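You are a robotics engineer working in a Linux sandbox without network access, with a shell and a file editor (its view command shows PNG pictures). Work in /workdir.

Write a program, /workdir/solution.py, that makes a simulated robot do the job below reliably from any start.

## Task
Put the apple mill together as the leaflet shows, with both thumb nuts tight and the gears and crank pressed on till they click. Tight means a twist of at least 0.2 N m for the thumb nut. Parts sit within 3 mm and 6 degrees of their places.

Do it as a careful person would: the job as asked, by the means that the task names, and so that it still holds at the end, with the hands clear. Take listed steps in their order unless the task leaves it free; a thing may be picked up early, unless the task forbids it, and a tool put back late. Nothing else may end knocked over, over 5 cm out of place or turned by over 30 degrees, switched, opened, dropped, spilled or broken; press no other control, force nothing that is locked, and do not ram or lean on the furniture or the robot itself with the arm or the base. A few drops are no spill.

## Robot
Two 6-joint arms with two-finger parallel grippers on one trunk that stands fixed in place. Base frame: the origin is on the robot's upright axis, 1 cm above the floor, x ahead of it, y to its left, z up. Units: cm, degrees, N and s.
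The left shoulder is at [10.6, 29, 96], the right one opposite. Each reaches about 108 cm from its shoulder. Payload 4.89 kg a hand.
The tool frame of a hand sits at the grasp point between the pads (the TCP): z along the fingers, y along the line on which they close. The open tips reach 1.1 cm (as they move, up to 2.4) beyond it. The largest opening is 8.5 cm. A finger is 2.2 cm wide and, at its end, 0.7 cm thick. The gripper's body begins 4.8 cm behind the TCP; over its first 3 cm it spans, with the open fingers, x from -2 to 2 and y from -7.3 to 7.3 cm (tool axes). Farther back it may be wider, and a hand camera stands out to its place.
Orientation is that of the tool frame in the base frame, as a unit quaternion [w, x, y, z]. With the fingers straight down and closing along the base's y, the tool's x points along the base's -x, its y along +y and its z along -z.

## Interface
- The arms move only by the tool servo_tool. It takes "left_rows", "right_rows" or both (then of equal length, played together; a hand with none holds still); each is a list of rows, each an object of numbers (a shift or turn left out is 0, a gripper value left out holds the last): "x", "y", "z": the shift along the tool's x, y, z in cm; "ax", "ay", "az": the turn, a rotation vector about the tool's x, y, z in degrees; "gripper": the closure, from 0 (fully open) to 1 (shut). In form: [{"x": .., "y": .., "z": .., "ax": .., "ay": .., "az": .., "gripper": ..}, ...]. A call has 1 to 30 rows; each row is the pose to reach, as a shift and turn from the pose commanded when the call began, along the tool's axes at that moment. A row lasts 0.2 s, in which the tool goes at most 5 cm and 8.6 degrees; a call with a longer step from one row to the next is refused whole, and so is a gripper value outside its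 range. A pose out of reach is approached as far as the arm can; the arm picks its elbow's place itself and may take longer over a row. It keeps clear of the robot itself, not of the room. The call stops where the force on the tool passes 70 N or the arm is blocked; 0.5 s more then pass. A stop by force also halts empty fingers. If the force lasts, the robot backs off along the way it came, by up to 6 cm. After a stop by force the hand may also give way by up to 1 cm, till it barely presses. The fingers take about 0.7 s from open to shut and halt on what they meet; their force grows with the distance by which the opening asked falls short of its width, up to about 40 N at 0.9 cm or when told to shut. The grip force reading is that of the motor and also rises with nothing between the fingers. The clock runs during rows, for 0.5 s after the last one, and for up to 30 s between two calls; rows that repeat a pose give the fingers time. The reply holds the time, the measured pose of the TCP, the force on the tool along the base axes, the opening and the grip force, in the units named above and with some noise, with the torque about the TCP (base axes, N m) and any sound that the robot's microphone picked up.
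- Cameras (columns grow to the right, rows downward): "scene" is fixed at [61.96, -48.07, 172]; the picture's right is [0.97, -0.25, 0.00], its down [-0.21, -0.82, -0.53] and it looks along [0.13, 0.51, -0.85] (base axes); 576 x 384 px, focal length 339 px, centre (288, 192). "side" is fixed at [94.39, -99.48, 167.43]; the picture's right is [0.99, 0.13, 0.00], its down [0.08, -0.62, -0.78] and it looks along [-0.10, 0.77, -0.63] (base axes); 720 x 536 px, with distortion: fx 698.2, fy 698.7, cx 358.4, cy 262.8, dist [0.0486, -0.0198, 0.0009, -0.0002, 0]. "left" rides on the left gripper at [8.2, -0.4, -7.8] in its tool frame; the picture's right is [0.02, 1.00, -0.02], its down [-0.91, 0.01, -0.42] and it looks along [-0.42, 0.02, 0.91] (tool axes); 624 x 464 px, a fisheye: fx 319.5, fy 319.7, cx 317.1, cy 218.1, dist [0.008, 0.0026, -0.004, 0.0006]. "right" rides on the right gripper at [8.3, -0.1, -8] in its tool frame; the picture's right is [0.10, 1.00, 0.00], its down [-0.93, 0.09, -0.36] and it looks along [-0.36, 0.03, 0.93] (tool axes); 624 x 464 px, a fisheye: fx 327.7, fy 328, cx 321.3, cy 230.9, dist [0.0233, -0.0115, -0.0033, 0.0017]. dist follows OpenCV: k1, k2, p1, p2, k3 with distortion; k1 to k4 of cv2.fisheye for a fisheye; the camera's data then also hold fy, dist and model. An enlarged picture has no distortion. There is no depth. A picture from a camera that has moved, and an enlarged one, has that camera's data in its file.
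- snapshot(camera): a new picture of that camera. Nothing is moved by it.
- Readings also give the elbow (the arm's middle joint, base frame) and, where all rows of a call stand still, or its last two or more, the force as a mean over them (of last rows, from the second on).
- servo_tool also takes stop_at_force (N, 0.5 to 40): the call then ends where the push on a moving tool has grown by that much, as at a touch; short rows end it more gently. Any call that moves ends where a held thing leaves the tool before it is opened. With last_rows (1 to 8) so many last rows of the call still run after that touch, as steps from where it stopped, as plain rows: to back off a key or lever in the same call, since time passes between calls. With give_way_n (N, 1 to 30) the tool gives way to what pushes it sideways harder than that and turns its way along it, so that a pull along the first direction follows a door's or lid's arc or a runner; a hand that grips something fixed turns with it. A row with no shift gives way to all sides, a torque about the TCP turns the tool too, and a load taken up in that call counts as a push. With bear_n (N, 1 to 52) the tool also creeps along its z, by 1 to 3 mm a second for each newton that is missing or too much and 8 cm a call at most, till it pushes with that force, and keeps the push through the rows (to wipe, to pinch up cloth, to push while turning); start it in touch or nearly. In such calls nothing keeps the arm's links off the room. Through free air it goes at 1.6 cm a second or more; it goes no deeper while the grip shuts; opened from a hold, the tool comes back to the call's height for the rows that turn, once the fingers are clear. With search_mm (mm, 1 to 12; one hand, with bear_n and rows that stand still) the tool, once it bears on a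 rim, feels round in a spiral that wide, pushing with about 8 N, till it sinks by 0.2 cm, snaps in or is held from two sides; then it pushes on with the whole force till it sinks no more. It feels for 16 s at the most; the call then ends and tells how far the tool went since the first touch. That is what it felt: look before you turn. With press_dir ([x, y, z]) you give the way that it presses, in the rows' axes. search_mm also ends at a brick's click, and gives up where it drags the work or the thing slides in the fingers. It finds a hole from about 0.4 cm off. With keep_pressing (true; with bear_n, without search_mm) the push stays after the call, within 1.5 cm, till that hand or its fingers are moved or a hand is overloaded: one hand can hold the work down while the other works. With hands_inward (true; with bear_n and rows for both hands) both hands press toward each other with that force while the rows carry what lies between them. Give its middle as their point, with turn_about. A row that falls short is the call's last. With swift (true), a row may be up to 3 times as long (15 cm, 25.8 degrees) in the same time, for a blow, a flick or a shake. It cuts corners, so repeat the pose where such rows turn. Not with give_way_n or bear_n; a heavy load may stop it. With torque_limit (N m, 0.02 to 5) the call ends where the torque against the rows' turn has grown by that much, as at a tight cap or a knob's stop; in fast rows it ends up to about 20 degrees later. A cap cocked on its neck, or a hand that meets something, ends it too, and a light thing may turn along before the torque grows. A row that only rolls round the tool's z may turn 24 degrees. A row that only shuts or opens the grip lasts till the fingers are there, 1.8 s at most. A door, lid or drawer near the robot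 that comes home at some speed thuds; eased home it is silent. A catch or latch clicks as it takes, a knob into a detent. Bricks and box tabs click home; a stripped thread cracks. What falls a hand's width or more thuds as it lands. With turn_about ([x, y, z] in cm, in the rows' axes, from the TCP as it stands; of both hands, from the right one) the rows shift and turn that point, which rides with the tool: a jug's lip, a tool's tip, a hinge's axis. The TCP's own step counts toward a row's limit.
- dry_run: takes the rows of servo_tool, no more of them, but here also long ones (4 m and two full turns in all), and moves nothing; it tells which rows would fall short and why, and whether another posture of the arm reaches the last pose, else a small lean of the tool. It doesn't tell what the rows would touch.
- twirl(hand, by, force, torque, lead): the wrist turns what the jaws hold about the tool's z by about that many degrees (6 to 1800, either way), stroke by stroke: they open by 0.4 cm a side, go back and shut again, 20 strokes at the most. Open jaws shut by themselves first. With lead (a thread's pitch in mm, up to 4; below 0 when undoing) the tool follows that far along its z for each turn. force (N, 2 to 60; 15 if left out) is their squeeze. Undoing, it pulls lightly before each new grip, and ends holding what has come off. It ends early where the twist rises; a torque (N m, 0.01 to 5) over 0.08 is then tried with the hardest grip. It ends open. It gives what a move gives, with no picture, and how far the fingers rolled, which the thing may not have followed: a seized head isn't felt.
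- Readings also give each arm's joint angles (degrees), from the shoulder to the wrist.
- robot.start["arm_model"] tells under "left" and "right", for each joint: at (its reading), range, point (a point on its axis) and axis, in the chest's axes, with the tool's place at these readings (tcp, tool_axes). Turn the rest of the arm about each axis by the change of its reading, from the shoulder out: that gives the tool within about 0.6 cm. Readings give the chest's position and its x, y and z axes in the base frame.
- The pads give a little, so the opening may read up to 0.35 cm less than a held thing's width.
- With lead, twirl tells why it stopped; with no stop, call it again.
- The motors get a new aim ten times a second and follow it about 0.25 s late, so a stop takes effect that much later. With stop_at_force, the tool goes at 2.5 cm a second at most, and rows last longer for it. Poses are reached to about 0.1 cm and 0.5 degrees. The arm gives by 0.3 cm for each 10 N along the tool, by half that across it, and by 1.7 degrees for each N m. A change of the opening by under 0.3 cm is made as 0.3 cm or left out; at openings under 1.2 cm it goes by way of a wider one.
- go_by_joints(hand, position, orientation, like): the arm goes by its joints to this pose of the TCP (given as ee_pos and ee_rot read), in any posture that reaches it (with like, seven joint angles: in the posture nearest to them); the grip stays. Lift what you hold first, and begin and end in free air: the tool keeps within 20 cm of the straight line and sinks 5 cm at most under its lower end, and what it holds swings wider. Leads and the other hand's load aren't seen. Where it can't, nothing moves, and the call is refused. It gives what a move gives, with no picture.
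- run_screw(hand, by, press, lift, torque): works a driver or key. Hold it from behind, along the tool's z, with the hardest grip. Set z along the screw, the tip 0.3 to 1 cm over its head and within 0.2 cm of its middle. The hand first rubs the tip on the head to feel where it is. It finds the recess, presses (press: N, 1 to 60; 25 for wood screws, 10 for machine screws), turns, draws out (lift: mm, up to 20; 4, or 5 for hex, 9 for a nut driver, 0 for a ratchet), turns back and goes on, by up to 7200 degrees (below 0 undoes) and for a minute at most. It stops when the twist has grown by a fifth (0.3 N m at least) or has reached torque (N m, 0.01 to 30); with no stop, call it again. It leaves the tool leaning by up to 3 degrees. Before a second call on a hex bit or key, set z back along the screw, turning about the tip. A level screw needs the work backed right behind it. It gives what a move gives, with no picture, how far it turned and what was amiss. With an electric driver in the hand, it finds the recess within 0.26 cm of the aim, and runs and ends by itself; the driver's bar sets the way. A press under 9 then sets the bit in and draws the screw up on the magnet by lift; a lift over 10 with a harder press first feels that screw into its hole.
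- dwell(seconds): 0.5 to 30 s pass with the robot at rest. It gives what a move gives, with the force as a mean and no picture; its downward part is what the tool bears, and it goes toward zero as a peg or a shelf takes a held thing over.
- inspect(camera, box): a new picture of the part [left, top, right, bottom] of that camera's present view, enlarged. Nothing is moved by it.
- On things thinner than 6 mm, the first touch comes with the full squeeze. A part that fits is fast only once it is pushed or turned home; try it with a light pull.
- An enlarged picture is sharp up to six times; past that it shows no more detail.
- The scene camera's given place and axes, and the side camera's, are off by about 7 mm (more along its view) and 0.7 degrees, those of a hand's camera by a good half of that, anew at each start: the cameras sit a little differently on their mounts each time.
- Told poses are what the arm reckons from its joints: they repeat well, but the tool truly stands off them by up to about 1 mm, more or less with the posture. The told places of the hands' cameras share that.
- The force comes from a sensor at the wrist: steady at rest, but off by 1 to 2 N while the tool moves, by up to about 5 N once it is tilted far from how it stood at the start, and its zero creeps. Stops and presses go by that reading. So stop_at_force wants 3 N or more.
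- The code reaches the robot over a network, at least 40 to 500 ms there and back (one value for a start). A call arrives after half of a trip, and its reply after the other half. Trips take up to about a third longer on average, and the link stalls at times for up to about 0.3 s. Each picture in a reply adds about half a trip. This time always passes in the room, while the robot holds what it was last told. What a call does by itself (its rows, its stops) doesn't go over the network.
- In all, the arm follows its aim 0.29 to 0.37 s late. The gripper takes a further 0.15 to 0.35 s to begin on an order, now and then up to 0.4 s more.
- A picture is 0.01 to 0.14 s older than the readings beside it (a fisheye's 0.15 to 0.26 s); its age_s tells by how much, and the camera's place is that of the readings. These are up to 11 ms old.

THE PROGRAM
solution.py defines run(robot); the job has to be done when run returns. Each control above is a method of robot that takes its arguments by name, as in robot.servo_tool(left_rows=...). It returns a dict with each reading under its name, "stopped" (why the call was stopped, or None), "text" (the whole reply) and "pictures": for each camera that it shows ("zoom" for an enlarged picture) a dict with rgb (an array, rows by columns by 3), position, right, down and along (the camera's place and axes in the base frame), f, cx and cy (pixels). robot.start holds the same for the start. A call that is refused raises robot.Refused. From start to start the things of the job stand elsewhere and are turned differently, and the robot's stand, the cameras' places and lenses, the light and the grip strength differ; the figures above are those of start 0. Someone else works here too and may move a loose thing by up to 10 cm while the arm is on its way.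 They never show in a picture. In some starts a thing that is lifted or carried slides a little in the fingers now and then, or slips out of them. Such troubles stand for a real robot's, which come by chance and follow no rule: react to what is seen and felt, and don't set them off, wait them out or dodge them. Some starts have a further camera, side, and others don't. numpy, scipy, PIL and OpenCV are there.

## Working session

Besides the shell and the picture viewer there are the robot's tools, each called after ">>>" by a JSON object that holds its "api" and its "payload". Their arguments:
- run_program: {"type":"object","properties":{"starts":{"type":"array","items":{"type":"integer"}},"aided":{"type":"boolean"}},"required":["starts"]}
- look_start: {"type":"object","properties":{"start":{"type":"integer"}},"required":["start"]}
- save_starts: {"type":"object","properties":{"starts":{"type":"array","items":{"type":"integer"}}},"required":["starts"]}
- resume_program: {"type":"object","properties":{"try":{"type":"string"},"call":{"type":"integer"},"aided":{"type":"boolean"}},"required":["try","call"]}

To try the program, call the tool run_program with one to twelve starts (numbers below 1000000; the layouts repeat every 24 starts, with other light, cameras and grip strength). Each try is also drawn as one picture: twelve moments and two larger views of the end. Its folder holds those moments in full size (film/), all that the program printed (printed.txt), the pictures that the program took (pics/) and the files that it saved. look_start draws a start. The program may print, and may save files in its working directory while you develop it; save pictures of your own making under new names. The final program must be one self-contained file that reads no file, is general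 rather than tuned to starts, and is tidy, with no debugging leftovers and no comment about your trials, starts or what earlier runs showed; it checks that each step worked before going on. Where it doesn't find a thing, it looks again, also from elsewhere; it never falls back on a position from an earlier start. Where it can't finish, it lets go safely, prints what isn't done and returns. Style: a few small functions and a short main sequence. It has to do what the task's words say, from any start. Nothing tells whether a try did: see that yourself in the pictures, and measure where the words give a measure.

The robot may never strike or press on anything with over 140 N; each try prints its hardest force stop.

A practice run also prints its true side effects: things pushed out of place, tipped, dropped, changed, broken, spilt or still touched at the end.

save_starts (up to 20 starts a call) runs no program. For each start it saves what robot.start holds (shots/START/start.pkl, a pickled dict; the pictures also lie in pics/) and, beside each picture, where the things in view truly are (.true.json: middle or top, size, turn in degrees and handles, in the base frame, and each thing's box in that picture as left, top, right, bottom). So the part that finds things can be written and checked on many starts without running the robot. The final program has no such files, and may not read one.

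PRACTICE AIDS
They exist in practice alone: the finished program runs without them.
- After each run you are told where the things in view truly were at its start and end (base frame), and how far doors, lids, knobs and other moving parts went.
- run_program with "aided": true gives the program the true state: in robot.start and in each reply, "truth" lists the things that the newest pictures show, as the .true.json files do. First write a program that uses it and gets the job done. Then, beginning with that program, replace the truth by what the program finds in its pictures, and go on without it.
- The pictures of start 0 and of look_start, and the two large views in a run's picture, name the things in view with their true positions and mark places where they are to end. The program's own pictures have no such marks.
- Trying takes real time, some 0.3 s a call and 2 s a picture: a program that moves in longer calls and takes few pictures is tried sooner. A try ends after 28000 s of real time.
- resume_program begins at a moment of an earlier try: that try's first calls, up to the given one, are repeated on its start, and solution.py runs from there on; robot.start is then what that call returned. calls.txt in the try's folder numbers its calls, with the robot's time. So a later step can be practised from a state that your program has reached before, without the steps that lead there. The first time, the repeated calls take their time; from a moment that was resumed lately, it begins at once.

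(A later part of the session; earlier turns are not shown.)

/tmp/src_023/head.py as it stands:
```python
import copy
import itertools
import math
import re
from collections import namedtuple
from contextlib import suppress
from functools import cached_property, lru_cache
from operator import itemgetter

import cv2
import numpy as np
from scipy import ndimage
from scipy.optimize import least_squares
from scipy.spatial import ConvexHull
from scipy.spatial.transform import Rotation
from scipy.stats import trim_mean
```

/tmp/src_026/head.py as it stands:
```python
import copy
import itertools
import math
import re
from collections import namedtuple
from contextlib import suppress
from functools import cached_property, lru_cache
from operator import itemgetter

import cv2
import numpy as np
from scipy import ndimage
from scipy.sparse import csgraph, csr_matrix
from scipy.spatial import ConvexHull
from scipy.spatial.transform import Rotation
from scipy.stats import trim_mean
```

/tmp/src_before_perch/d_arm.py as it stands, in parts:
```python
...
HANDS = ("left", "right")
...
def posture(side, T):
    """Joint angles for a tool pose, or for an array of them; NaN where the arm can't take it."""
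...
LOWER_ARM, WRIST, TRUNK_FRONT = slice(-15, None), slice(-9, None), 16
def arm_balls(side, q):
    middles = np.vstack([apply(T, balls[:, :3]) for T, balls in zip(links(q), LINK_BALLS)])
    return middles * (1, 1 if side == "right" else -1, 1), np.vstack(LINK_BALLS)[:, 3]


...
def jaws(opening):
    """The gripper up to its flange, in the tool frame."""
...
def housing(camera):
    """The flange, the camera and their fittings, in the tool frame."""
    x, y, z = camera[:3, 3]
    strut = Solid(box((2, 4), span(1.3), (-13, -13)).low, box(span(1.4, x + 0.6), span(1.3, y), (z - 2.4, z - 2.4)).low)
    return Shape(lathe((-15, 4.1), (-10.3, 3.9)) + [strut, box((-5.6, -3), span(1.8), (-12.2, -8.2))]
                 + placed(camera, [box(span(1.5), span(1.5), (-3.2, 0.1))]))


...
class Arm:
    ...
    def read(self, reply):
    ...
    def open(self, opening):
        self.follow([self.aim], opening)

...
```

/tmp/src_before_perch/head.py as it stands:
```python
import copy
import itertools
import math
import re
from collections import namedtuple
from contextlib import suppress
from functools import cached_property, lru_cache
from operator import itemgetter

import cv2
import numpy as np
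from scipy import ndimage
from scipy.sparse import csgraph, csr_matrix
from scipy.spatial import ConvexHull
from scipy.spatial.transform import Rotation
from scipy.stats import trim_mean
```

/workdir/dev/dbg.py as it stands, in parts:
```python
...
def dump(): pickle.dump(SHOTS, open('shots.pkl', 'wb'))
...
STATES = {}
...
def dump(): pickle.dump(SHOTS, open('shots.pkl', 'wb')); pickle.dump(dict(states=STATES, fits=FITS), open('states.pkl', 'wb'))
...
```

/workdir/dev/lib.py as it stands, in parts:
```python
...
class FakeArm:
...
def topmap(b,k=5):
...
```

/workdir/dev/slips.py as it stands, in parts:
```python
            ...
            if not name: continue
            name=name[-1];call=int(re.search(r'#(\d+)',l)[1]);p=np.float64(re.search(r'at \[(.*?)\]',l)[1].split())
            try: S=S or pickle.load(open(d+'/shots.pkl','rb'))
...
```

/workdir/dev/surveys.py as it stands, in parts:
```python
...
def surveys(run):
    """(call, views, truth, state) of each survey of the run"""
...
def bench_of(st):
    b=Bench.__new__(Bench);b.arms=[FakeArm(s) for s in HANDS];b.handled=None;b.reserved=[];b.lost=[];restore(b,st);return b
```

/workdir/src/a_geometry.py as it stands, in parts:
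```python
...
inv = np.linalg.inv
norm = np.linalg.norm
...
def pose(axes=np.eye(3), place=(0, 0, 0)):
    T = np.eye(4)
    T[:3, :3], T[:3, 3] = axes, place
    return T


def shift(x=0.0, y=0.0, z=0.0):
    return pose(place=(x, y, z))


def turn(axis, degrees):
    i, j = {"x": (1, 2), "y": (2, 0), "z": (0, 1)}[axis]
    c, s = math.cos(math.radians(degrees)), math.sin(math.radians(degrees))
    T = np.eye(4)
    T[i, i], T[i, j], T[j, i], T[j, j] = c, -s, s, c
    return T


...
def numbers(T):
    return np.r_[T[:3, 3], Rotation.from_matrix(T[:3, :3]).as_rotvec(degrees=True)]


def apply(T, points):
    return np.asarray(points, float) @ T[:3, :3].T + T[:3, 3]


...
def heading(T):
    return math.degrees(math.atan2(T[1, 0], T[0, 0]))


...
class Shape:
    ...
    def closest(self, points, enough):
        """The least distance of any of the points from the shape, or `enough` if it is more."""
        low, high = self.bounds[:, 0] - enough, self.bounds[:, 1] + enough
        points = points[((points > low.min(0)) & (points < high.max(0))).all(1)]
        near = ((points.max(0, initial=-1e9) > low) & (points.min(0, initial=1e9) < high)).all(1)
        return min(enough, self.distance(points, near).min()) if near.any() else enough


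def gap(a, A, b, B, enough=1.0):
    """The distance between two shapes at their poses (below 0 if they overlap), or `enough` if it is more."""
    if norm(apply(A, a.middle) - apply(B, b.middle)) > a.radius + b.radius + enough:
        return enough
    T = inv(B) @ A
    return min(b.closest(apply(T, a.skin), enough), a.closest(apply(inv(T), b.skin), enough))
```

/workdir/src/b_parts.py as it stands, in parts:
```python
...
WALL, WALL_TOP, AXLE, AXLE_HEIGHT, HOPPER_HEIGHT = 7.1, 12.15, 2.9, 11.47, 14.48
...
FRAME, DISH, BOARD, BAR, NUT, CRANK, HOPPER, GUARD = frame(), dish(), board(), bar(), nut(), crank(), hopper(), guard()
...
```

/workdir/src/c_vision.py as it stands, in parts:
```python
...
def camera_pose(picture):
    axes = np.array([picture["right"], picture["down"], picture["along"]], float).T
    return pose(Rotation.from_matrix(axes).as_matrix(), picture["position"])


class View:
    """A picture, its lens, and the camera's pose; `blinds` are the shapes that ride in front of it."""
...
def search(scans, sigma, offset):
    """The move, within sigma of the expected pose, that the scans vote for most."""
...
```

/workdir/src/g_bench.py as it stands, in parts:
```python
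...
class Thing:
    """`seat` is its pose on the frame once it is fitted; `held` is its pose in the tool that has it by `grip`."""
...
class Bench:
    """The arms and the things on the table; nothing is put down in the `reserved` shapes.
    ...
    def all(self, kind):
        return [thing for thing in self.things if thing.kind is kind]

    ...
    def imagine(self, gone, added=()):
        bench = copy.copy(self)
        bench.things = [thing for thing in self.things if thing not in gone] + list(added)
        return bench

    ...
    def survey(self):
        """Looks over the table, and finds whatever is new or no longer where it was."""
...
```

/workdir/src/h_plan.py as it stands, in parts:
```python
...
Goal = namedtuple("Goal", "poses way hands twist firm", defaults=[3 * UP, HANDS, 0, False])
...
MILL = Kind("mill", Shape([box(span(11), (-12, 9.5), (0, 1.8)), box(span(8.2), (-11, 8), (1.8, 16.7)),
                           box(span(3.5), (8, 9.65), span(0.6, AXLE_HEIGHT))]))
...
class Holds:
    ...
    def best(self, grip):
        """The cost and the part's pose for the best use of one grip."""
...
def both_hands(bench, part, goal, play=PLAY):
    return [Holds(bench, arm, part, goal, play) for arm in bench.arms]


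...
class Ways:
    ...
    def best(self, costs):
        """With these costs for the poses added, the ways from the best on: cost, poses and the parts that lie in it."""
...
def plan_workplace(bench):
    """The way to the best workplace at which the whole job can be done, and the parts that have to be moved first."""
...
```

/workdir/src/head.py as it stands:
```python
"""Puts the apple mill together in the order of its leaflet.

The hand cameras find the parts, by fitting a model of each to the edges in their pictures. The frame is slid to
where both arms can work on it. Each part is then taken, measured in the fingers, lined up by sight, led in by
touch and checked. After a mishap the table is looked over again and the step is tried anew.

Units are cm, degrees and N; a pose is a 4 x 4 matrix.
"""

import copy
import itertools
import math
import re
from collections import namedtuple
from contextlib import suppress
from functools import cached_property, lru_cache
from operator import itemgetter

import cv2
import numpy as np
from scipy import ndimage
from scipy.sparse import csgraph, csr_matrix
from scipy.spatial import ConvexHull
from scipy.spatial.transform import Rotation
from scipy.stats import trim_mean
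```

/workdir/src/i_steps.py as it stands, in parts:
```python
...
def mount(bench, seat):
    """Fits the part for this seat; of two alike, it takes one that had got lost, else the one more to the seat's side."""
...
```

```bash
cd /workdir && cat dev/plan_test.py; cat dev/x_lib.py | head -40; ls runs/040_start12/pics | tail -4; ls runs/040_start12/pics | wc -l; cat runs/040_start12/pics/001_left.json
```

```text
# plan_test.py starts...: the whole job on a fake bench (planning and routes only)
exec(open('/workdir/dev/lib.py').read())
V='-v' in sys.argv
log=(lambda *a:print('   ',*a)) if V else (lambda *a:0)
def setp(a,T):
    if a.load: a.load.pose=T@a.load.held
    a.pose=a.aim=T;a.joints=posture(a.side,T);assert not np.isnan(a.joints).any(),'unreachable'
def follow(a,poses,opening=None,**k):
    for T in poses:
        q=a.joints;setp(a,T);assert abs(a.joints-q).max()<60,('jump',q,a.joints)
    if opening is not None: a.opening=max(opening,a.target) if opening==0 else opening
    return True
FakeArm.follow=follow;FakeArm.slide=Arm.slide;FakeArm.open=Arm.open;FakeArm.look=lambda s:None;FakeArm.target=0
Bench.confirm=lambda *a:None
def see_load(b,arm,v): b.put(arm.load,arm.pose@arm.load.held)
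_take=grasp;NOTES=[]
def grasp(b,plan): plan.arm.target=plan.grip.width;NOTES.append(f"{plan.part.kind.name.split()[-1][:3]}{plan.arm.side[0].upper()}{plan.cost:.0f}{'' if plan.direct else '>'}");_take(b,plan);plan.arm.target=0
def press(s):
    h=s.bench.other(s.arm);h.slide(shift(*s.inward()*2.1)@h.aim@shift(z=-3),1)
def insert(s):
    s.bench.travel(s.arm,s.tool(s.seat.entry))
    if s.seat.way is OUT: prop(s.bench,s.place[0,3])
    s.line_up();s.arm.slide(s.tool(0))
def topple(b,kind,r):
    for t in b.all(kind):
        if t.seat is None and kind.falls and not t.has_fallen():
            for k in range(30):
                j=r.choice([j for j in range(len(kind.falls)) if not(kind in(BAR,GUARD) and j==1)]);T=turn('z',r.uniform(0,360))@kind.falls[j];T=shift(*(apply(t.pose,t.shape.middle)-apply(T,t.shape.middle))[:2]+r.normal(size=2)*2,b.table)@T
                if all(gap(t.shape,T,*o)>.5 for o in b.besides(t)): t.pose=T;NOTES.append(f'[{j}]');break
def leave(s): let_go(s.arm);s.part.seat=s.place
Fitting.press=press;Fitting.insert=insert;Fitting.leave=leave;Fitting.tighten=lambda s:0;Fitting.mesh=lambda s,v:0
for a in [a for a in sys.argv[1:] if a[0]!='-']:
    s=int(a);b=fake_bench(s) if s<100 else synthetic(s);t=time.time();NOTES.clear()
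    F=b.frame.pose
    try:
        stand_frame(b)
        r=np.random.default_rng(s)
        for seat in seats(b):
            if '-f' in sys.argv: topple(b,seat.kind,r)
            mount(b,seat)
        clear_hands(b);res='ok'
    except (Trouble,AssertionError) as e:
        res=f'FAIL {e}';cv2.imwrite(f'/tmp/fail_{a}.png',cv2.putText(topmap(b,4),a,(5,25),0,1,(0,0,0),2))
        if V: import traceback;traceback.print_exc()
    G=b.frame.pose
    print(a,F[:2,3].round(),round(heading(F)),'->',G[:2,3].round(),round(heading(G)),' '.join(NOTES),res,round(time.time()-t),'s',flush=True)
import numpy as np, time, pickle, math
from scipy.spatial.transform import Rotation as Rot
LOG=open('log.txt','w')
def log(*a): print(*a,file=LOG,flush=True)
def pose(R=np.eye(3),p=(0,0,0)):
    T=np.eye(4);T[:3,:3]=R;T[:3,3]=p;return T
def rot(ax,deg): return pose(Rot.from_euler(ax,deg,degrees=True).as_matrix())
def shift(x=0,y=0,z=0): return pose(p=(x,y,z))
inv=np.linalg.inv
DOWN=rot('y',180)
MIR=np.diag([1.,-1,1,1])
LIM=np.array([[-170,170],[-95,112],[2,164],[-66,273],[-170,170],[-175,175]])
def fk(h,q):
    T=shift(6,-42,96)@rot('z',q[0])@rot('y',q[1])@shift(z=42.5)@rot('y',q[2])@shift(0,13.35,39.2)@rot('y',-q[3])@shift(10)@rot('x',90-q[4])@rot('z',-q[5])@shift(z=-24.2)@DOWN
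    return T if h=='right' else MIR@T@MIR
def ik(h,T,flip=False,margin=2):
    if h=='left':T=MIR@T@MIR
    W=T[:3,3]-24.2*T[:3,2]-(6,-42,96)
    r=np.hypot(W[0],W[1])
    q1=np.degrees(np.arctan2(W[1],W[0])-np.arcsin(13.35/r))
    L=rot('z',-q1)[:3,:3]@T[:3,:3];z=L[:,2]
    q6=np.degrees(np.arccos(np.clip(z[1],-1,1)));th=np.degrees(np.arctan2(-z[0],-z[2]))
    if flip:q6=-q6;th+=180
    K=(rot('y',th)@rot('x',90-q6))[:3,:3].T@L@DOWN[:3,:3].T
    q7=-np.degrees(np.arctan2(K[1,0],K[0,0]))
    a=np.sqrt(r*r-13.35**2)-10*np.cos(np.radians(th));b=W[2]+10*np.sin(np.radians(th))
    c=(a*a+b*b-42.5**2-39.2**2)/(2*42.5*39.2)
    if abs(c)>1:return None
    q4=np.arccos(c);q2=np.arctan2(a,b)-np.arctan2(39.2*np.sin(q4),42.5+39.2*c)
    q2,q4=np.degrees([q2,q4]);q5=(q2+q4-th+76)%360-76
    q=np.array([q1,q2,q4,q5,q6,q7])
    return q if (q>LIM[:,0]+margin).all() and (q<LIM[:,1]-margin).all() else None
def tcp(r,h):
    w,x,y,z=r[h+'_ee_rot'];return pose(Rot.from_quat([x,y,z,w]).as_matrix(),r[h+'_ee_pos'])
def joints(r,h): return np.delete(r[h+'_joint angles'],2)
def gap(A,B):
    D=inv(A)@B;return np.linalg.norm(D[:3,3]),np.degrees(Rot.from_matrix(D[:3,:3]).magnitude())
class X:
    def __init__(s,robot):
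        s.robot=robot;s.r=robot.start
714_left.json
714_left.png
716_left.json
716_left.png
454
{"position": [46.03, 43.65, 118.54], "right": [-0.0951, 0.9954, -0.0082], "down": [0.8654, 0.0868, 0.4936], "along": [0.492, 0.0399, -0.8697], "f": 341.3, "cx": 312.2, "cy": 220.1, "fy": 341.5, "dist": [-0.0375, -0.0108, 0.0, 0.0008], "model": "fisheye", "age_s": 0.24}
```

```bash
cd /workdir && cat dev/lib.py | cut -c1-260; cat dev/surveys.py | cut -c1-220 | head -30; ls runs/040_start12/pics | grep png | head -30 | tr '\n' ' '; ls runs/040_start12/pics | grep png | tail -24 | tr '\n' ' '
```

```text
import glob,os,pickle,sys,time
_cwd=os.getcwd();os.makedirs('/tmp/w',exist_ok=True);os.chdir('/tmp/w')
for _f in ['/workdir/src/head.py','/workdir/dev/dbg.py']+sorted(glob.glob('/workdir/src/?_*.py')): exec(compile(open(_f).read(),_f,'exec'))
os.chdir(_cwd)
def shots(run):
    f=glob.glob(f'/workdir/runs/{run}/shots.pkl')[0];L=pickle.load(open(f,'rb'))
    for s in L: s['pic']=dict(s['pic'],rgb=cv2.imdecode(s['pic']['rgb'],1))
    return L
def view_of(s,correction=None):
    c=s['correction'] if correction is None else correction
    return View(s['pic'],c,[(jaws(round(s['opening'],1)),inv(s['mount']@c))],s['side'])
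def draw(view,items,color=(0,255,0),k=1,im=None):
    if im is None: im=cv2.resize(view.rgb,None,fx=k,fy=k,interpolation=cv2.INTER_CUBIC)
    for i,(sh,T) in enumerate(items):
        e=view.edges(sh,T,[a for j,a in enumerate(items) if j!=i])
        for p,q in zip(view.project(apply(T,e[:,:3]-.06*e[:,3:])),view.project(apply(T,e[:,:3]+.06*e[:,3:]))):
            cv2.line(im,tuple(((p+.5)*k*16-8).astype(int)),tuple(((q+.5)*k*16-8).astype(int)),color,1,cv2.LINE_AA,4)
    return im
def sheet(ims,cols,out='/tmp/m.png',sc=1):
    h=max(i.shape[0] for i in ims);w=max(i.shape[1] for i in ims);W=np.zeros((h*((len(ims)+cols-1)//cols),w*cols,3),np.uint8)
    for k,i in enumerate(ims): W[h*(k//cols):h*(k//cols)+i.shape[0],w*(k%cols):w*(k%cols)+i.shape[1]]=i
    cv2.imwrite(out,cv2.resize(W,None,fx=sc,fy=sc,interpolation=cv2.INTER_AREA)[...,::-1])
sys.path.insert(0,'/workdir/dev')
from tr import truth
class FakeArm:
    def __init__(s,side):
        s.side=side;s.pose=s.aim=mirrored(side,PARKED);s.joints=posture(side,s.pose);s.opening=8.5;s.load=None
        s.mount=pose(Rotation.from_matrix(np.array([[.0,1,0],[-.91,.0,-.42],[-.42,.0,.91]]).T).as_matrix(),(8.3,-.1,-8));s.housing=housing(s.mount)
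def fake_bench(start):
    b=Bench.__new__(Bench);b.arms=[FakeArm(s) for s in HANDS];K=kinds();TR=truth(start);b.things=[]
    b.table=[t['foot_top_z'][0] for t in TR if t['name']=='mill frame'][0]
    for t in TR:
        k=K[t['name'].replace('mill ','')];st=k.stances[0]
        if k is CRANK: st=k.stances[2] if t['foot_top_z'][1]-t['foot_top_z'][0]>4 else k.stances[0]
        T=turn('z',t['yaw'])@st;m=apply(T,k.shape.middle);b.things.append(Thing(k,shift(t['centre'][0]-m[0],t['centre'][1]-m[1],b.table)@T))
    b.frame=b.all(FRAME)[0];c=b.all(CRANK)[0]
    if min(gap(c.shape,c.pose,*o) for o in b.besides(c))<1 and abs(c.pose[2,2])<.5:
        m=apply(c.pose,c.shape.middle)*(1,1,0);c.pose=max((shift(*m)@turn('z',a)@shift(d)@shift(*-m)@c.pose for a in range(0,360,30) for d in(0,2)),key=lambda T:min(gap(c.shape,T,*o,2) for o in b.besides(c)))
    if not b.all(REST):
        A,B=b.all(LONG_ROLLER)[0].pose,b.all(SHORT_ROLLER)[0].pose;b.things.append(Thing(REST,shift(*(B-A)[:2,3]/2,-4)@A))
    T,L=pickle.load(open('/workdir/dev/tables.pkl','rb'))[start%24]
    if start%24 in(2,5,6):
        C=apply(inv(T),np.vstack([apply(t.pose,t.shape.corners) for t in b.things]));T=T@shift(C[:,0].min()+34,apply(inv(T),b.frame.pose[:3,3])[1])
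        if start%24==2: L=T@shift(14,-5)
    b.tabletop=shift(z=b.table-T[2,3])@T;b.things+=[Thing(LEAFLET,shift(z=b.table-L[2,3])@L),Thing(CRATE,b.tabletop@shift(25,53)@turn('z',90))]
    return b

def topmap(b,k=5):
    im=np.full((170*k,100*k,3),255,np.uint8);px=lambda P:np.int32(np.c_[(P[:,0]-35)*k,(85-P[:,1])*k])
    for t in b.things:
        for so in t.shape.solids: cv2.polylines(im,[cv2.convexHull(px(apply(t.pose,np.vstack(so[:2]))))],1,(0,0,0) if t.seat is None else (0,140,0),1)
    for a in b.arms:
        for sh in(jaws(round(a.opening,1)),a.housing):
            for so in sh.solids: cv2.polylines(im,[cv2.convexHull(px(apply(a.pose,np.vstack(so[:2]))))],1,(255,0,0),1)
        B,R=arm_balls(a.side,a.joints)
        for p,r in zip(px(B),R): cv2.circle(im,tuple(map(int,p)),int(r*k),(255,170,170),1)
    cv2.polylines(im,[px(apply(b.tabletop,TABLE.shape.solids[0].low))],1,(100,100,255),1)
    return im

def synthetic(seed):
    while True:
        b=synthetic1(seed);seed+=120000
        if max(np.hypot(p[0]-6,abs(p[1])-42)-2*(t.kind in(HOPPER,GUARD)) for t in b.things if t.kind.grips for p in [apply(t.pose,t.shape.middle)])<105: return b
def synthetic1(seed):
    r=np.random.default_rng(seed);SMALL=(NUT,SMALL_GEAR,LARGE_GEAR,CRANK)
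    if not os.path.exists('/tmp/pool.pkl'):
        pickle.dump([apply(inv(b.tabletop)@t.pose,t.shape.middle)[:2] for s in range(12) for b in [fake_bench(s)] for t in b.things if t.kind in SMALL],open('/tmp/pool.pkl','wb'))
    pool=pickle.load(open('/tmp/pool.pkl','rb'));b=fake_bench(seed%12)
    top=inv(shift(r.uniform(-104,-88),r.uniform(-9,9),-b.table)@turn('z',r.uniform(-15,15)));M=top@inv(b.tabletop);b.tabletop=top
    for t in b.things: t.pose=M@t.pose
    small=[t for t in b.things if t.kind in SMALL];b.things=[t for t in b.things if t not in small]
    ok=lambda t,T,g=1.3:on_table(top,apply(T,t.shape.corners),.5) and all(gap(t.shape,T,*o,2)>g for o in b.besides(t))
    for t in b.things:
        if t.kind in(FRAME,HOPPER,DISH,BAR,BOARD,GUARD):
            for k in range(30):
                m=t.shape.middle*(1,1,0);a=r.uniform(-15,15)+(r.choice([0,0,0,90,180,-90]) if t.kind is FRAME else r.normal()*15)
                T=shift(*r.normal(size=2)*2.5)@t.pose@shift(*m)@turn('z',a)@shift(*-m)
                if ok(t,T): t.pose=T;break
    for t in small:
        while True:
            T=turn('z',r.uniform(0,360))@t.kind.stances[r.integers(len(t.kind.stances) if t.kind is CRANK else 1)%3]
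            T=top@shift(*(pool[r.integers(len(pool))]+r.normal(size=2)*2-apply(T,t.shape.middle)[:2]))@T
            if ok(t,T) and all(norm(apply(T,t.shape.middle)[:2]-apply(o.pose,o.shape.middle)[:2])>7 for o in b.things if o.shape.radius>6): t.pose=T;b.things.append(t);break
    return b
exec(open('/workdir/dev/lib.py').read())
def surveys(run):
    """(call, views, truth, state) of each survey of the run"""
    d=glob.glob(f'/workdir/runs/{run}*')[0];L=shots(d.split('/')[-1]);S=pickle.load(open(d+'/states.pkl','rb'))['states'];out=[]
    for call,st in S.items():
        if st['tag']!='survey' or st.get('tabletop') is None: continue
        G=[s for s in L if s['call']<=call][-st.get('views',14):];c={h:a['correction'] for h,a in zip(HANDS,st['arms'])}
        tr={(t['name'],tuple(t['centre'])):t for s in G for t in s['truth'] or []}
        out.append((call,[view_of(s,c[s['side']]) for s in G],list(tr.values()),st))
    return out
def bench_of(st):
    b=Bench.__new__(Bench);b.arms=[FakeArm(s) for s in HANDS];b.handled=None;b.reserved=[];b.lost=[];restore(b,st);return b
000_left.png 000_right.png 000_scene.png 000_side.png 001_left.png 002_right.png 009_right.png 011_right.png 014_right.png 016_right.png 019_right.png 021_right.png 024_right.png 028_left.png 030_left.png 033_left.png 035_left.png 038_left.png 040_left.png 043_left.png 046_left.png 054_left.png 060_left.png 064_left.png 077_left.png 079_left.png 086_left.png 089_left.png 094_left.png 098_left.png 666_right.png 668_right.png 670_right.png 673_left.png 675_left.png 677_left.png 679_left.png 681_left.png 683_left.png 685_left.png 688_right.png 690_right.png 692_right.png 694_right.png 696_right.png 698_right.png 700_right.png 704_left.png 706_left.png 708_left.png 710_left.png 712_left.png 714_left.png 716_left.png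 
```

>>> {"api": "save_starts", "payload": {"starts": [12,13,14,15,16,17]}}

```text
shots/12: start.pkl, pics/000_scene.true.json, pics/000_right.true.json, pics/000_left.true.json, pics/000_side.true.json
shots/13: start.pkl, pics/000_scene.true.json, pics/000_right.true.json, pics/000_left.true.json, pics/000_side.true.json
shots/14: start.pkl, pics/000_scene.true.json, pics/000_right.true.json, pics/000_left.true.json, pics/000_side.true.json
shots/15: start.pkl, pics/000_scene.true.json, pics/000_right.true.json, pics/000_left.true.json, pics/000_side.true.json
shots/16: start.pkl, pics/000_scene.true.json, pics/000_right.true.json, pics/000_left.true.json, pics/000_side.true.json
shots/17: start.pkl, pics/000_scene.true.json, pics/000_right.true.json, pics/000_left.true.json, pics/000_side.true.json
```

```bash
cd /workdir && cat > dev/frompics.py <<'EOF'
# bench_from(run, first, count): the survey of a final-build run, redone from its saved pictures
exec(open('/workdir/dev/lib.py').read())
import json
def pics_of(run):
    d=glob.glob(f'/workdir/runs/{run}*')[0];return [f for f in sorted(glob.glob(d+'/pics/*.png')) if f.endswith(('left.png','right.png'))][4:]
def bench_from(run,first=0,count=14):
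    start=int(run.split('start')[1]);S=pickle.load(open(f'/workdir/shots/{start}/start.pkl','rb'))
    b=Bench.__new__(Bench);b.arms=[FakeArm(s) for s in HANDS];b.things,b.lost,b.reserved=[],[],[];b.table=b.tabletop=b.frame=b.handled=None
    for a in b.arms:
        w,x,y,z=S[a.side+'_ee_rot'];a.mount=inv(pose(Rotation.from_quat([x,y,z,w]).as_matrix(),S[a.side+'_ee_pos']))@camera_pose(S['pictures'][a.side]);a.housing=housing(a.mount);a.mounts=[numbers(a.mount)];a.correction=np.eye(4)
    def tour():
        V=[]
        for f in pics_of(run)[first:][:count]:
            p=json.load(open(f[:-3]+'json'));p['rgb']=cv2.imread(f)[...,::-1].copy();a=b.arms['right' in f[-12:]]
            V.append(View(p,a.correction,[(jaws(8.5),inv(a.mount@a.correction))],a.side))
        return V
    b.tour=tour;b.survey();del b.tour
    return b
if __name__=='__main__':
    for run in sys.argv[1:]:
        b=bench_from(run);pickle.dump(STATES[0],open(f'/workdir/dev/state_{run}.pkl','wb'));print(run,len(b.things),flush=True)
EOF
export OMP_NUM_THREADS=1 OPENBLAS_NUM_THREADS=1
(time python3 dev/frompics.py 040_start12 040_start13 040_start14 & python3 dev/frompics.py 040_start15 040_start16 040_start17; wait) 2>&1 | tail -12
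```

```text
040_start12 18
040_start15 18
040_start13 17
040_start16 18
040_start17 18
040_start14 18

real	2m29.880s
user	2m25.128s
sys	0m0.474s
```

```bash
cd /workdir && cat > /tmp/t.py <<'EOF'
exec(open('/workdir/dev/surveys.py').read())
log=print
for n in range(12,18):
    st=pickle.load(open(f'/workdir/dev/state_040_start{n}.pkl','rb'));print(n,[t[0] for t in st['things'] if t[0] in('leaflet','apple crate','roller rest')])
b=bench_of(pickle.load(open('/workdir/dev/state_040_start12.pkl','rb')))
for t in b.things: print(t.kind.name,t.pose[:3,3],round(heading(t.pose)))
way,bl=plan_workplace(b);print(way[-1][:3,3],heading(way[-1]),[t.kind.name for t in bl])
g=b.all(GUARD)[0]
for F in (way[-1],shift(76.5,19.1,b.table)@turn('z',-33)):
    c=b.imagine([t for t in b.things if t.kind.grips and t is not g],[Thing(MILL,F),Thing(HOPPER,F@shift(z=HOPPER_HEIGHT))])
    H=both_hands(c,g,Goal([g.pose]))
    for h in H:
        print(h.arm.side,[(round(h.bounds[gr].min(),1),round(h.best(gr)[0],1),gr.pose[0,3].round(1)) for gr in h.bounds if h.bounds[gr].min()<99])
cv2.imwrite('/tmp/m.png',topmap(c,5))
EOF
python3 /tmp/t.py | sed 's/np.float64//g' | cut -c1-1500
```

```text
12 ['leaflet', 'roller rest', 'apple crate']
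13 ['leaflet', 'roller rest']
14 ['leaflet', 'roller rest', 'apple crate']
15 ['leaflet', 'roller rest', 'apple crate']
16 ['leaflet', 'roller rest', 'apple crate']
17 ['leaflet', 'roller rest', 'apple crate']
leaflet [109.72  17.71  73.85] 13
frame [83.55 10.28 73.85] -81
hopper [ 93.39 -12.04  73.88] 9
finger guard [93.99 29.98 73.85] 6
pulp dish [73.02 30.26 73.94] 105
long roller [88.57 46.36 77.83] 110
short roller [91.7  37.93 77.84] 109
roller rest [90.17 42.28 73.87] 110
scraper board [64.9  39.59 73.89] 88
scraper board [62.3  44.93 73.84] 99
crank [ 70.49 -22.01  75.17] 26
large gear [ 85.27 -32.75  73.85] 0
small gear [99.96  7.14 73.83] 13
bearing bar [ 74.45 -39.38  73.84] 80
bearing bar [ 98.42 -39.93  73.81] 82
thumb nut [75.58 -6.06 73.82] 0
thumb nut [63.83  1.34 73.81] 2
apple crate [114.87  67.16  73.77] 98
way to [75.04 17.09 73.84] -36 5.7
  blockers [('pulp dish', True)]
way to [72.97 19.01 73.85] -148 6.0
[75.04 17.09 73.84] -35.611012051970505 ['pulp dish']
left [((2.8), inf, (-1.0)), ((1.8), inf, (-0.9)), ((1.0), inf, (-0.6)), ((0.4), inf, (-0.4)), ((0.1), inf, (-0.2)), ((0.2), (0.2), (-0.0)), ((0.2), (0.2), (-0.0)), ((0.1), inf, (0.2)), ((0.4), inf, (0.4)), ((1.0), inf, (0.6)), ((1.8), inf, (0.9)), ((2.8), inf, (1.0)), ((2.8), inf, (-5.0)), ((1.8), inf, (-4.9)), ((1.0), inf, (-4.6)), ((0.4), inf, (-4.4)), ((0.1), inf, (-4.2)), ((0.0), inf, (-4.0)), ((0.1), (0.1), (-3.8)), ((0.4), inf, (-3.6)), ((1.0), inf, (-3.4)), ((1.8), inf, (-3.1)), ((2.8), inf, (-3.0)), ((2.8), inf, (3.0)), ((1.8), inf, (3.1)), ((1.0), inf, (3.4)), ((0.4), inf, (3.6)), ((0.1), (0.1), (3.8)), ((0.0), inf, (4.0)), ((0.1), inf, (4.2)), ((0.4), inf, (4.4)), ((1.0), inf, (4.6)), ((1.8), inf, (4.9)), ((2.8), inf, (5.0))]
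right []
left [((2.8), inf, (-1.0)), ((1.8), inf, (-0.9)), ((1.0), inf, (-0.6)), ((0.4), inf, (-0.4)), ((0.1), inf, (-0.2)), ((0.2), inf, (-0.0)), ((0.2), inf, (-0.0)), ((0.1), inf, (0.2)), ((0.4), inf, (0.4)), ((1.0), inf, (0.6)), ((1.8), inf, (0.9)), ((2.8), inf, (1.0)), ((2.8), inf, (-5.0)), ((1.8), inf, (-4.9)), ((1.0), inf, (-4.6)), ((0.4), inf, (-4.4)), ((0.1), inf, (-4.2)), ((0.0), inf, (-4.0)), ((0.1), inf, (-3.8)), ((0.4), inf, (-3.6)), ((1.0), inf, (-3.4)), ((1.8), inf, (-3.1)), ((2.8), inf, (-3.0)), ((2.8), inf, (3.0)), ((1.8), inf, (3.1)), ((1.0), inf, (3.4)), ((0.4), inf, (3.6)), ((0.1), inf, (3.8)), ((0.0), inf, (4.0)), ((0.1), inf, (4.2)), ((0.4), inf, (4.4)), ((1.0), inf, (4.6)), ((1.8), inf, (4.9)), ((2.8), inf, (5.0))]
right []
```

View /tmp/m.png

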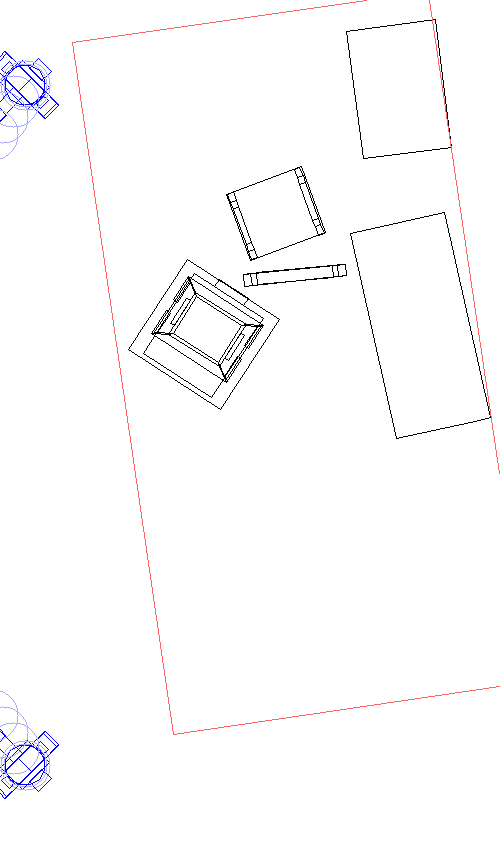

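```bash
cd /workdir && cat > /tmp/t.py <<'EOF'
exec(open('/workdir/dev/surveys.py').read())
for f in sorted(glob.glob('/workdir/runs/03[3-9]*/states.pkl')):
    S=pickle.load(open(f,'rb'))['states'];P={}
    for c,st in S.items():
        if st['tag'].startswith('done'): P[st['tag'][5:]]=[t[1] for t in st['things'] if t[0]=='frame'][0]
    if 'crank' in P and 'pulp dish' in P: print(f[14:26],*[numbers(inv(P['pulp dish'])@P[k])[[0,1,5]].round(1) for k in('thumb nut','small gear','large gear','crank') if k in P])
b=bench_of(pickle.load(open('/workdir/dev/state_040_start12.pkl','rb')))
g=b.all(GUARD)[0];F=shift(76.5,19.1,b.table)@turn('z',-33);arm=b.arms[0]
c=b.imagine([t for t in b.things if t.kind.grips and t is not g],[Thing(MILL,F),Thing(HOPPER,F@shift(z=HOPPER_HEIGHT))])
for gr in GUARD.grips[:66]:
    T=g.pose@gr.pose;q=posture('left',T)
    if np.isnan(q).any() or abs(T[2,2])<.9: continue
    B,R=arm_balls('left',q);out=[]
    for t in c.things:
        if t is g: continue
        d=[t.shape.closest(apply(inv(t.pose),B[LOWER_ARM][[k]]),9)-5.5 for k in range(15)]
        h=min(gap(jaws(4.0),T,t.shape,t.pose,3),gap(arm.housing,T,t.shape,t.pose,3))
        if min(d)<1 or h<1: out.append((t.kind.name,int(np.argmin(d)),round(float(min(d)),1),round(float(h),1)))
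    print(T[:3,3],T[:3,2],out)
EOF
python3 /tmp/t.py | cut -c1-200
```

```text
033_start58/ [0.1 0.  0.1] [ 0.1 -0.   0. ] [0.2 0.3 0.8] [0.3 0.8 1.7]
033_start72/ [ 0.   0.  -0.1] [-0.   0.8 -0.1] [-0.1  1.4 -0.6] [-0.3  2.1 -1.2]
033_start73/ [ 0. -0. -0.] [ 0.1 -0.   0. ] [ 0.1  0.1 -0.3] [ 0.1  0.  -0.1]
033_start76/ [0.2 0.2 0.8] [0.2 0.2 0.6] [0.2 0.3 0.8] [0.2 0.5 0.4]
033_start79/ [-0.1  0.  -0.1] [-0.1 -0.   0.2] [-0.1  0.1 -0.2] [0.1 0.2 0.7]
035_start104 [0.3 0.1 0.1] [ 0.   0.9 -0.6] [-0.1  1.7 -1.2] [-0.3  2.9 -1.4]
035_start83/ [ 0.  -0.1 -0.1] [0.1 1.  0.3] [0.2 1.8 1.7] [0.3 2.2 2.2]
036_start120 [-0.  -0.   0.1] [-0.1  0.1  0. ] [0.  0.2 0.3] [-0.   0.2  0.3]
036_start121 [-0.1  0.1  0.2] [-0.1  0.1  0.2] [-0.1  0.3 -0.3] [-0.   1.3  0.3]
036_start123 [-0.1 -0.  -0. ] [-0.1  0.5 -1. ] [-0.3  1.5 -0.7] [-0.3  1.8 -1. ]
036_start124 [-0.   0.  -0.1] [-0.   0.3  0.1] [-0.   0.3 -0.2] [0.  0.4 0.1]
036_start125 [0.  0.1 0.1] [0.  0.1 0.1] [ 0.   0.1 -0.4] [ 0.   0.1 -0.1]
037_start126 [ 0.  -0.1  0. ] [ 0.  -0.1  0.1] [ 0.  -0.   0.1] [0.1 0.6 0.4]
037_start127 [-0.   0.1  0. ] [ 0.   0.3 -0.1] [-0.   0.2  0. ] [0.1 0.7 0.6]
037_start128 [0.1 0.1 0. ] [-0.1  0.3 -0.5] [-0.2  0.7 -0.8] [-0.2  1.4 -0.4]
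037_start130 [ 0.  -0.   0.1] [-0. -0. -0.] [-0.  0. -0.] [ 0.  0. -0.]
037_start131 [-0.2 -0.2 -1.1] [-0.1 -0.1 -1. ] [-0.2 -0.  -1.2] [-0.1  0.4 -0.5]
037_start146 [ 0.1  0.  -0. ] [-0.1  0.6 -0.2] [-0.4  1.8 -1. ] [-0.5  2.4 -1.8]
039_start144 [ 0.1 -0.1  0.1] [ 0.  0. -0.] [0.1 0.2 0.2] [-0.2  0.4 -0.2]
039_start145 [-0.  -0.2  0.3] [-0.1 -0.2  0.5] [-0.  -0.1  0.1] [-0.1 -0.   0.4]
039_start147 [-0.2  0.1 -0. ] [-0.2  0.3 -0.2] [-0.2  0.9 -0.2] [-0.3  1.2 -0.1]
039_start149 [-0.1  0.1 -0.1] [ 0.1  0.2 -0. ] [0.  0.2 0.1] [0.  0.2 0.1]
039_start150 [-0.  -0.   0.1] [ 0.   0.5 -0.1] [0.2 1.3 0.9] [0.2 1.3 0.5]
[93.57 29.94 76.83] [ 0.34  0.03 -0.94] [('mill', 8, -0.6, 0.1), ('hopper', 8, -4.9, 3.0)]
[93.57 29.94 76.83] [ 0.34  0.03 -0.94] [('mill', 8, -0.6, 1.2), ('hopper', 8, -4.9, 3.0)]
[93.79 29.96 76.75] [ 0.17  0.02 -0.98] [('mill', 14, 1.8, -0.3), ('hopper', 8, -3.0, 3.0)]
[93.79 29.96 76.75] [ 0.17  0.02 -0.98] [('hopper', 8, -3.0, 3.0)]
[93.99 29.98 76.6 ] [ 0.  0. -1.] [('mill', 13, 3.5, 0.9), ('hopper', 8, -0.3, 3.0)]
[89.59 29.54 76.83] [ 0.34  0.03 -0.94] [('roller rest', 0, 3.5, 0.4), ('mill', 13, -1.5, -2.0), ('hopper', 9, -5.5, 2.7)]
[89.59 29.54 76.83] [ 0.34  0.03 -0.94] [('roller rest', 0, 3.5, 0.4), ('mill', 13, -1.5, -0.6), ('hopper', 9, -5.5, 2.7)]
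[89.81 29.56 76.75] [ 0.17  0.02 -0.98] [('roller rest', 0, 3.5, 0.8), ('mill', 14, -0.7, -1.1), ('hopper', 8, -3.8, 2.6)]
[89.81 29.56 76.75] [ 0.17  0.02 -0.98] [('roller rest', 0, 3.5, 0.8), ('mill', 14, -0.7, 0.3), ('hopper', 8, -3.8, 2.9)]
[90.01 29.58 76.6 ] [ 0.  0. -1.] [('mill', 14, 1.0, -0.8), ('hopper', 8, -1.5, 2.2)]
[90.01 29.58 76.6 ] [ 0.  0. -1.] [('mill', 14, 1.0, 1.1), ('hopper', 8, -1.5, 3.0)]
[90.2  29.6  76.75] [-0.17 -0.02 -0.98] [('mill', 14, 2.7, 0.2), ('hopper', 8, 0.3, 3.0)]
[97.55 30.34 76.83] [ 0.34  0.03 -0.94] [('mill', 8, -0.6, 1.7), ('hopper', 8, -2.6, 3.0)]
[97.77 30.36 76.75] [ 0.17  0.02 -0.98] [('hopper', 8, -0.5, 3.0)]
```

```bash
cd /workdir && cat > /tmp/t.py <<'EOF'
exec(open('/workdir/dev/surveys.py').read())
import re
for d in sorted(glob.glob('/workdir/runs/0[23]*')):
    if not os.path.exists(d+'/states.pkl'): continue
    S=pickle.load(open(d+'/states.pkl','rb'))['states'];L=open(d+'/log.txt').read().split('\n');cs=sorted(S)
    for i,l in enumerate(L):
        m=re.search('TROUBLE the (?:fingers missed the (.*?) *$|(.*) is not where it was)',l)
        if not m: continue
        name=m[1] or m[2];call=int([re.search('#(\d+)',x)[1] for x in L[max(0,i-40):i] if re.search('#(\d+)',x)][-1])
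        try:
            a=S[[c for c in cs if c<=call][-1]];z=S[[c for c in cs if c>call and S[c]['tag']=='survey'][0]]
            b=bench_of(z)
        except Exception as e: continue
        old=[t[1] for t in a['things'] if t[0]==name]
        for t in b.things:
            if t.kind.name==name and old:
                mv=min(((apply(t.pose,t.shape.middle)-apply(o,t.shape.middle)) for o in old),key=norm)
                if norm(mv)>1: print(d[14:],name,'missed' if m[1] else '',mv.round(1),round(norm(mv),1),min((round(float(gap(t.shape,t.pose,o.shape,o.pose,20)),1),o.kind.name) for o in b.things if o is not t))
EOF
python3 /tmp/t.py 2>&1 | cut -c1-200
```

```text
/tmp/t.py:9: SyntaxWarning: invalid escape sequence '\d'
  name=m[1] or m[2];call=int([re.search('#(\d+)',x)[1] for x in L[max(0,i-40):i] if re.search('#(\d+)',x)][-1])
/tmp/t.py:9: SyntaxWarning: invalid escape sequence '\d'
  name=m[1] or m[2];call=int([re.search('#(\d+)',x)[1] for x in L[max(0,i-40):i] if re.search('#(\d+)',x)][-1])
022_start10 large gear missed [-2.8 -6.5  0. ] 7.1 (2.6, 'thumb nut')
023_start0 bearing bar  [-14.5   2.8  -0.1] 14.8 (2.0, 'large gear')
023_start2 frame  [-14.8  -5.2   0. ] 15.7 (2.3, 'roller rest')
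024_start0 small gear missed [-3.1  8.8  0. ] 9.3 (6.4, 'frame')
025_start1 frame  [-11.8  28.5  -0.1] 30.8 (5.5, 'scraper board')
030_start57 thumb nut missed [-1.6  7.1 -0. ] 7.3 (0.9, 'small gear')
033_start75 pulp dish  [ 41.8 -71.9  -2.5] 83.1 (-0.3, 'hopper')
033_start75 pulp dish  [-21.6  74.8   0. ] 77.9 (-0.3, 'hopper')
033_start76 bearing bar  [  0.2 -12.2  -0.1] 12.2 (2.5, 'bearing bar')
033_start79 pulp dish missed [ 2.4 -8.3 -0. ] 8.6 (3.9, 'frame')
034_start100 pulp dish missed [5.5 4.2 0. ] 6.9 (1.3, 'scraper board')
034_start97 crank missed [-3.4 -3.6  0. ] 4.9 (7.1, 'frame')
035_start104 finger guard missed [-2.7 -8.  -0. ] 8.5 (8.7, 'roller rest')
035_start107 bearing bar  [ 2.7 -0.2  0. ] 2.7 (-0.6, 'bearing bar')
035_start83 thumb nut  [  0.3 -14.8   0. ] 14.8 (-0.9, 'crank')
035_start83 thumb nut  [-9.7 -3.3  0. ] 10.3 (1.8, 'hopper')
036_start120 hopper missed [-4.7 -5.4  0. ] 7.1 (0.6, 'bearing bar')
037_start129 pulp dish missed [ 5.3 -0.5  0. ] 5.3 (0.8, 'frame')
037_start130 frame  [-2.7  3.3  0. ] 4.3 (1.8, 'large gear')
037_start131 finger guard missed [-1.5 -5.8  0.1] 5.9 (1.5, 'roller rest')
039_start144 frame  [-0.4 -3.1 -0. ] 3.2 (2.6, 'pulp dish')
039_start144 pulp dish missed [-0.2  5.3 -0. ] 5.3 (1.1, 'scraper board')
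039_start145 small gear missed [-4.1 -7.2 -0. ] 8.3 (4.3, 'hopper')
039_start148 bearing bar  [-21.7 -15.9   0. ] 26.8 (0.7, 'large gear')
039_start150 pulp dish missed [-2.5  3.1 -0. ] 4.0 (1.0, 'scraper board')
```

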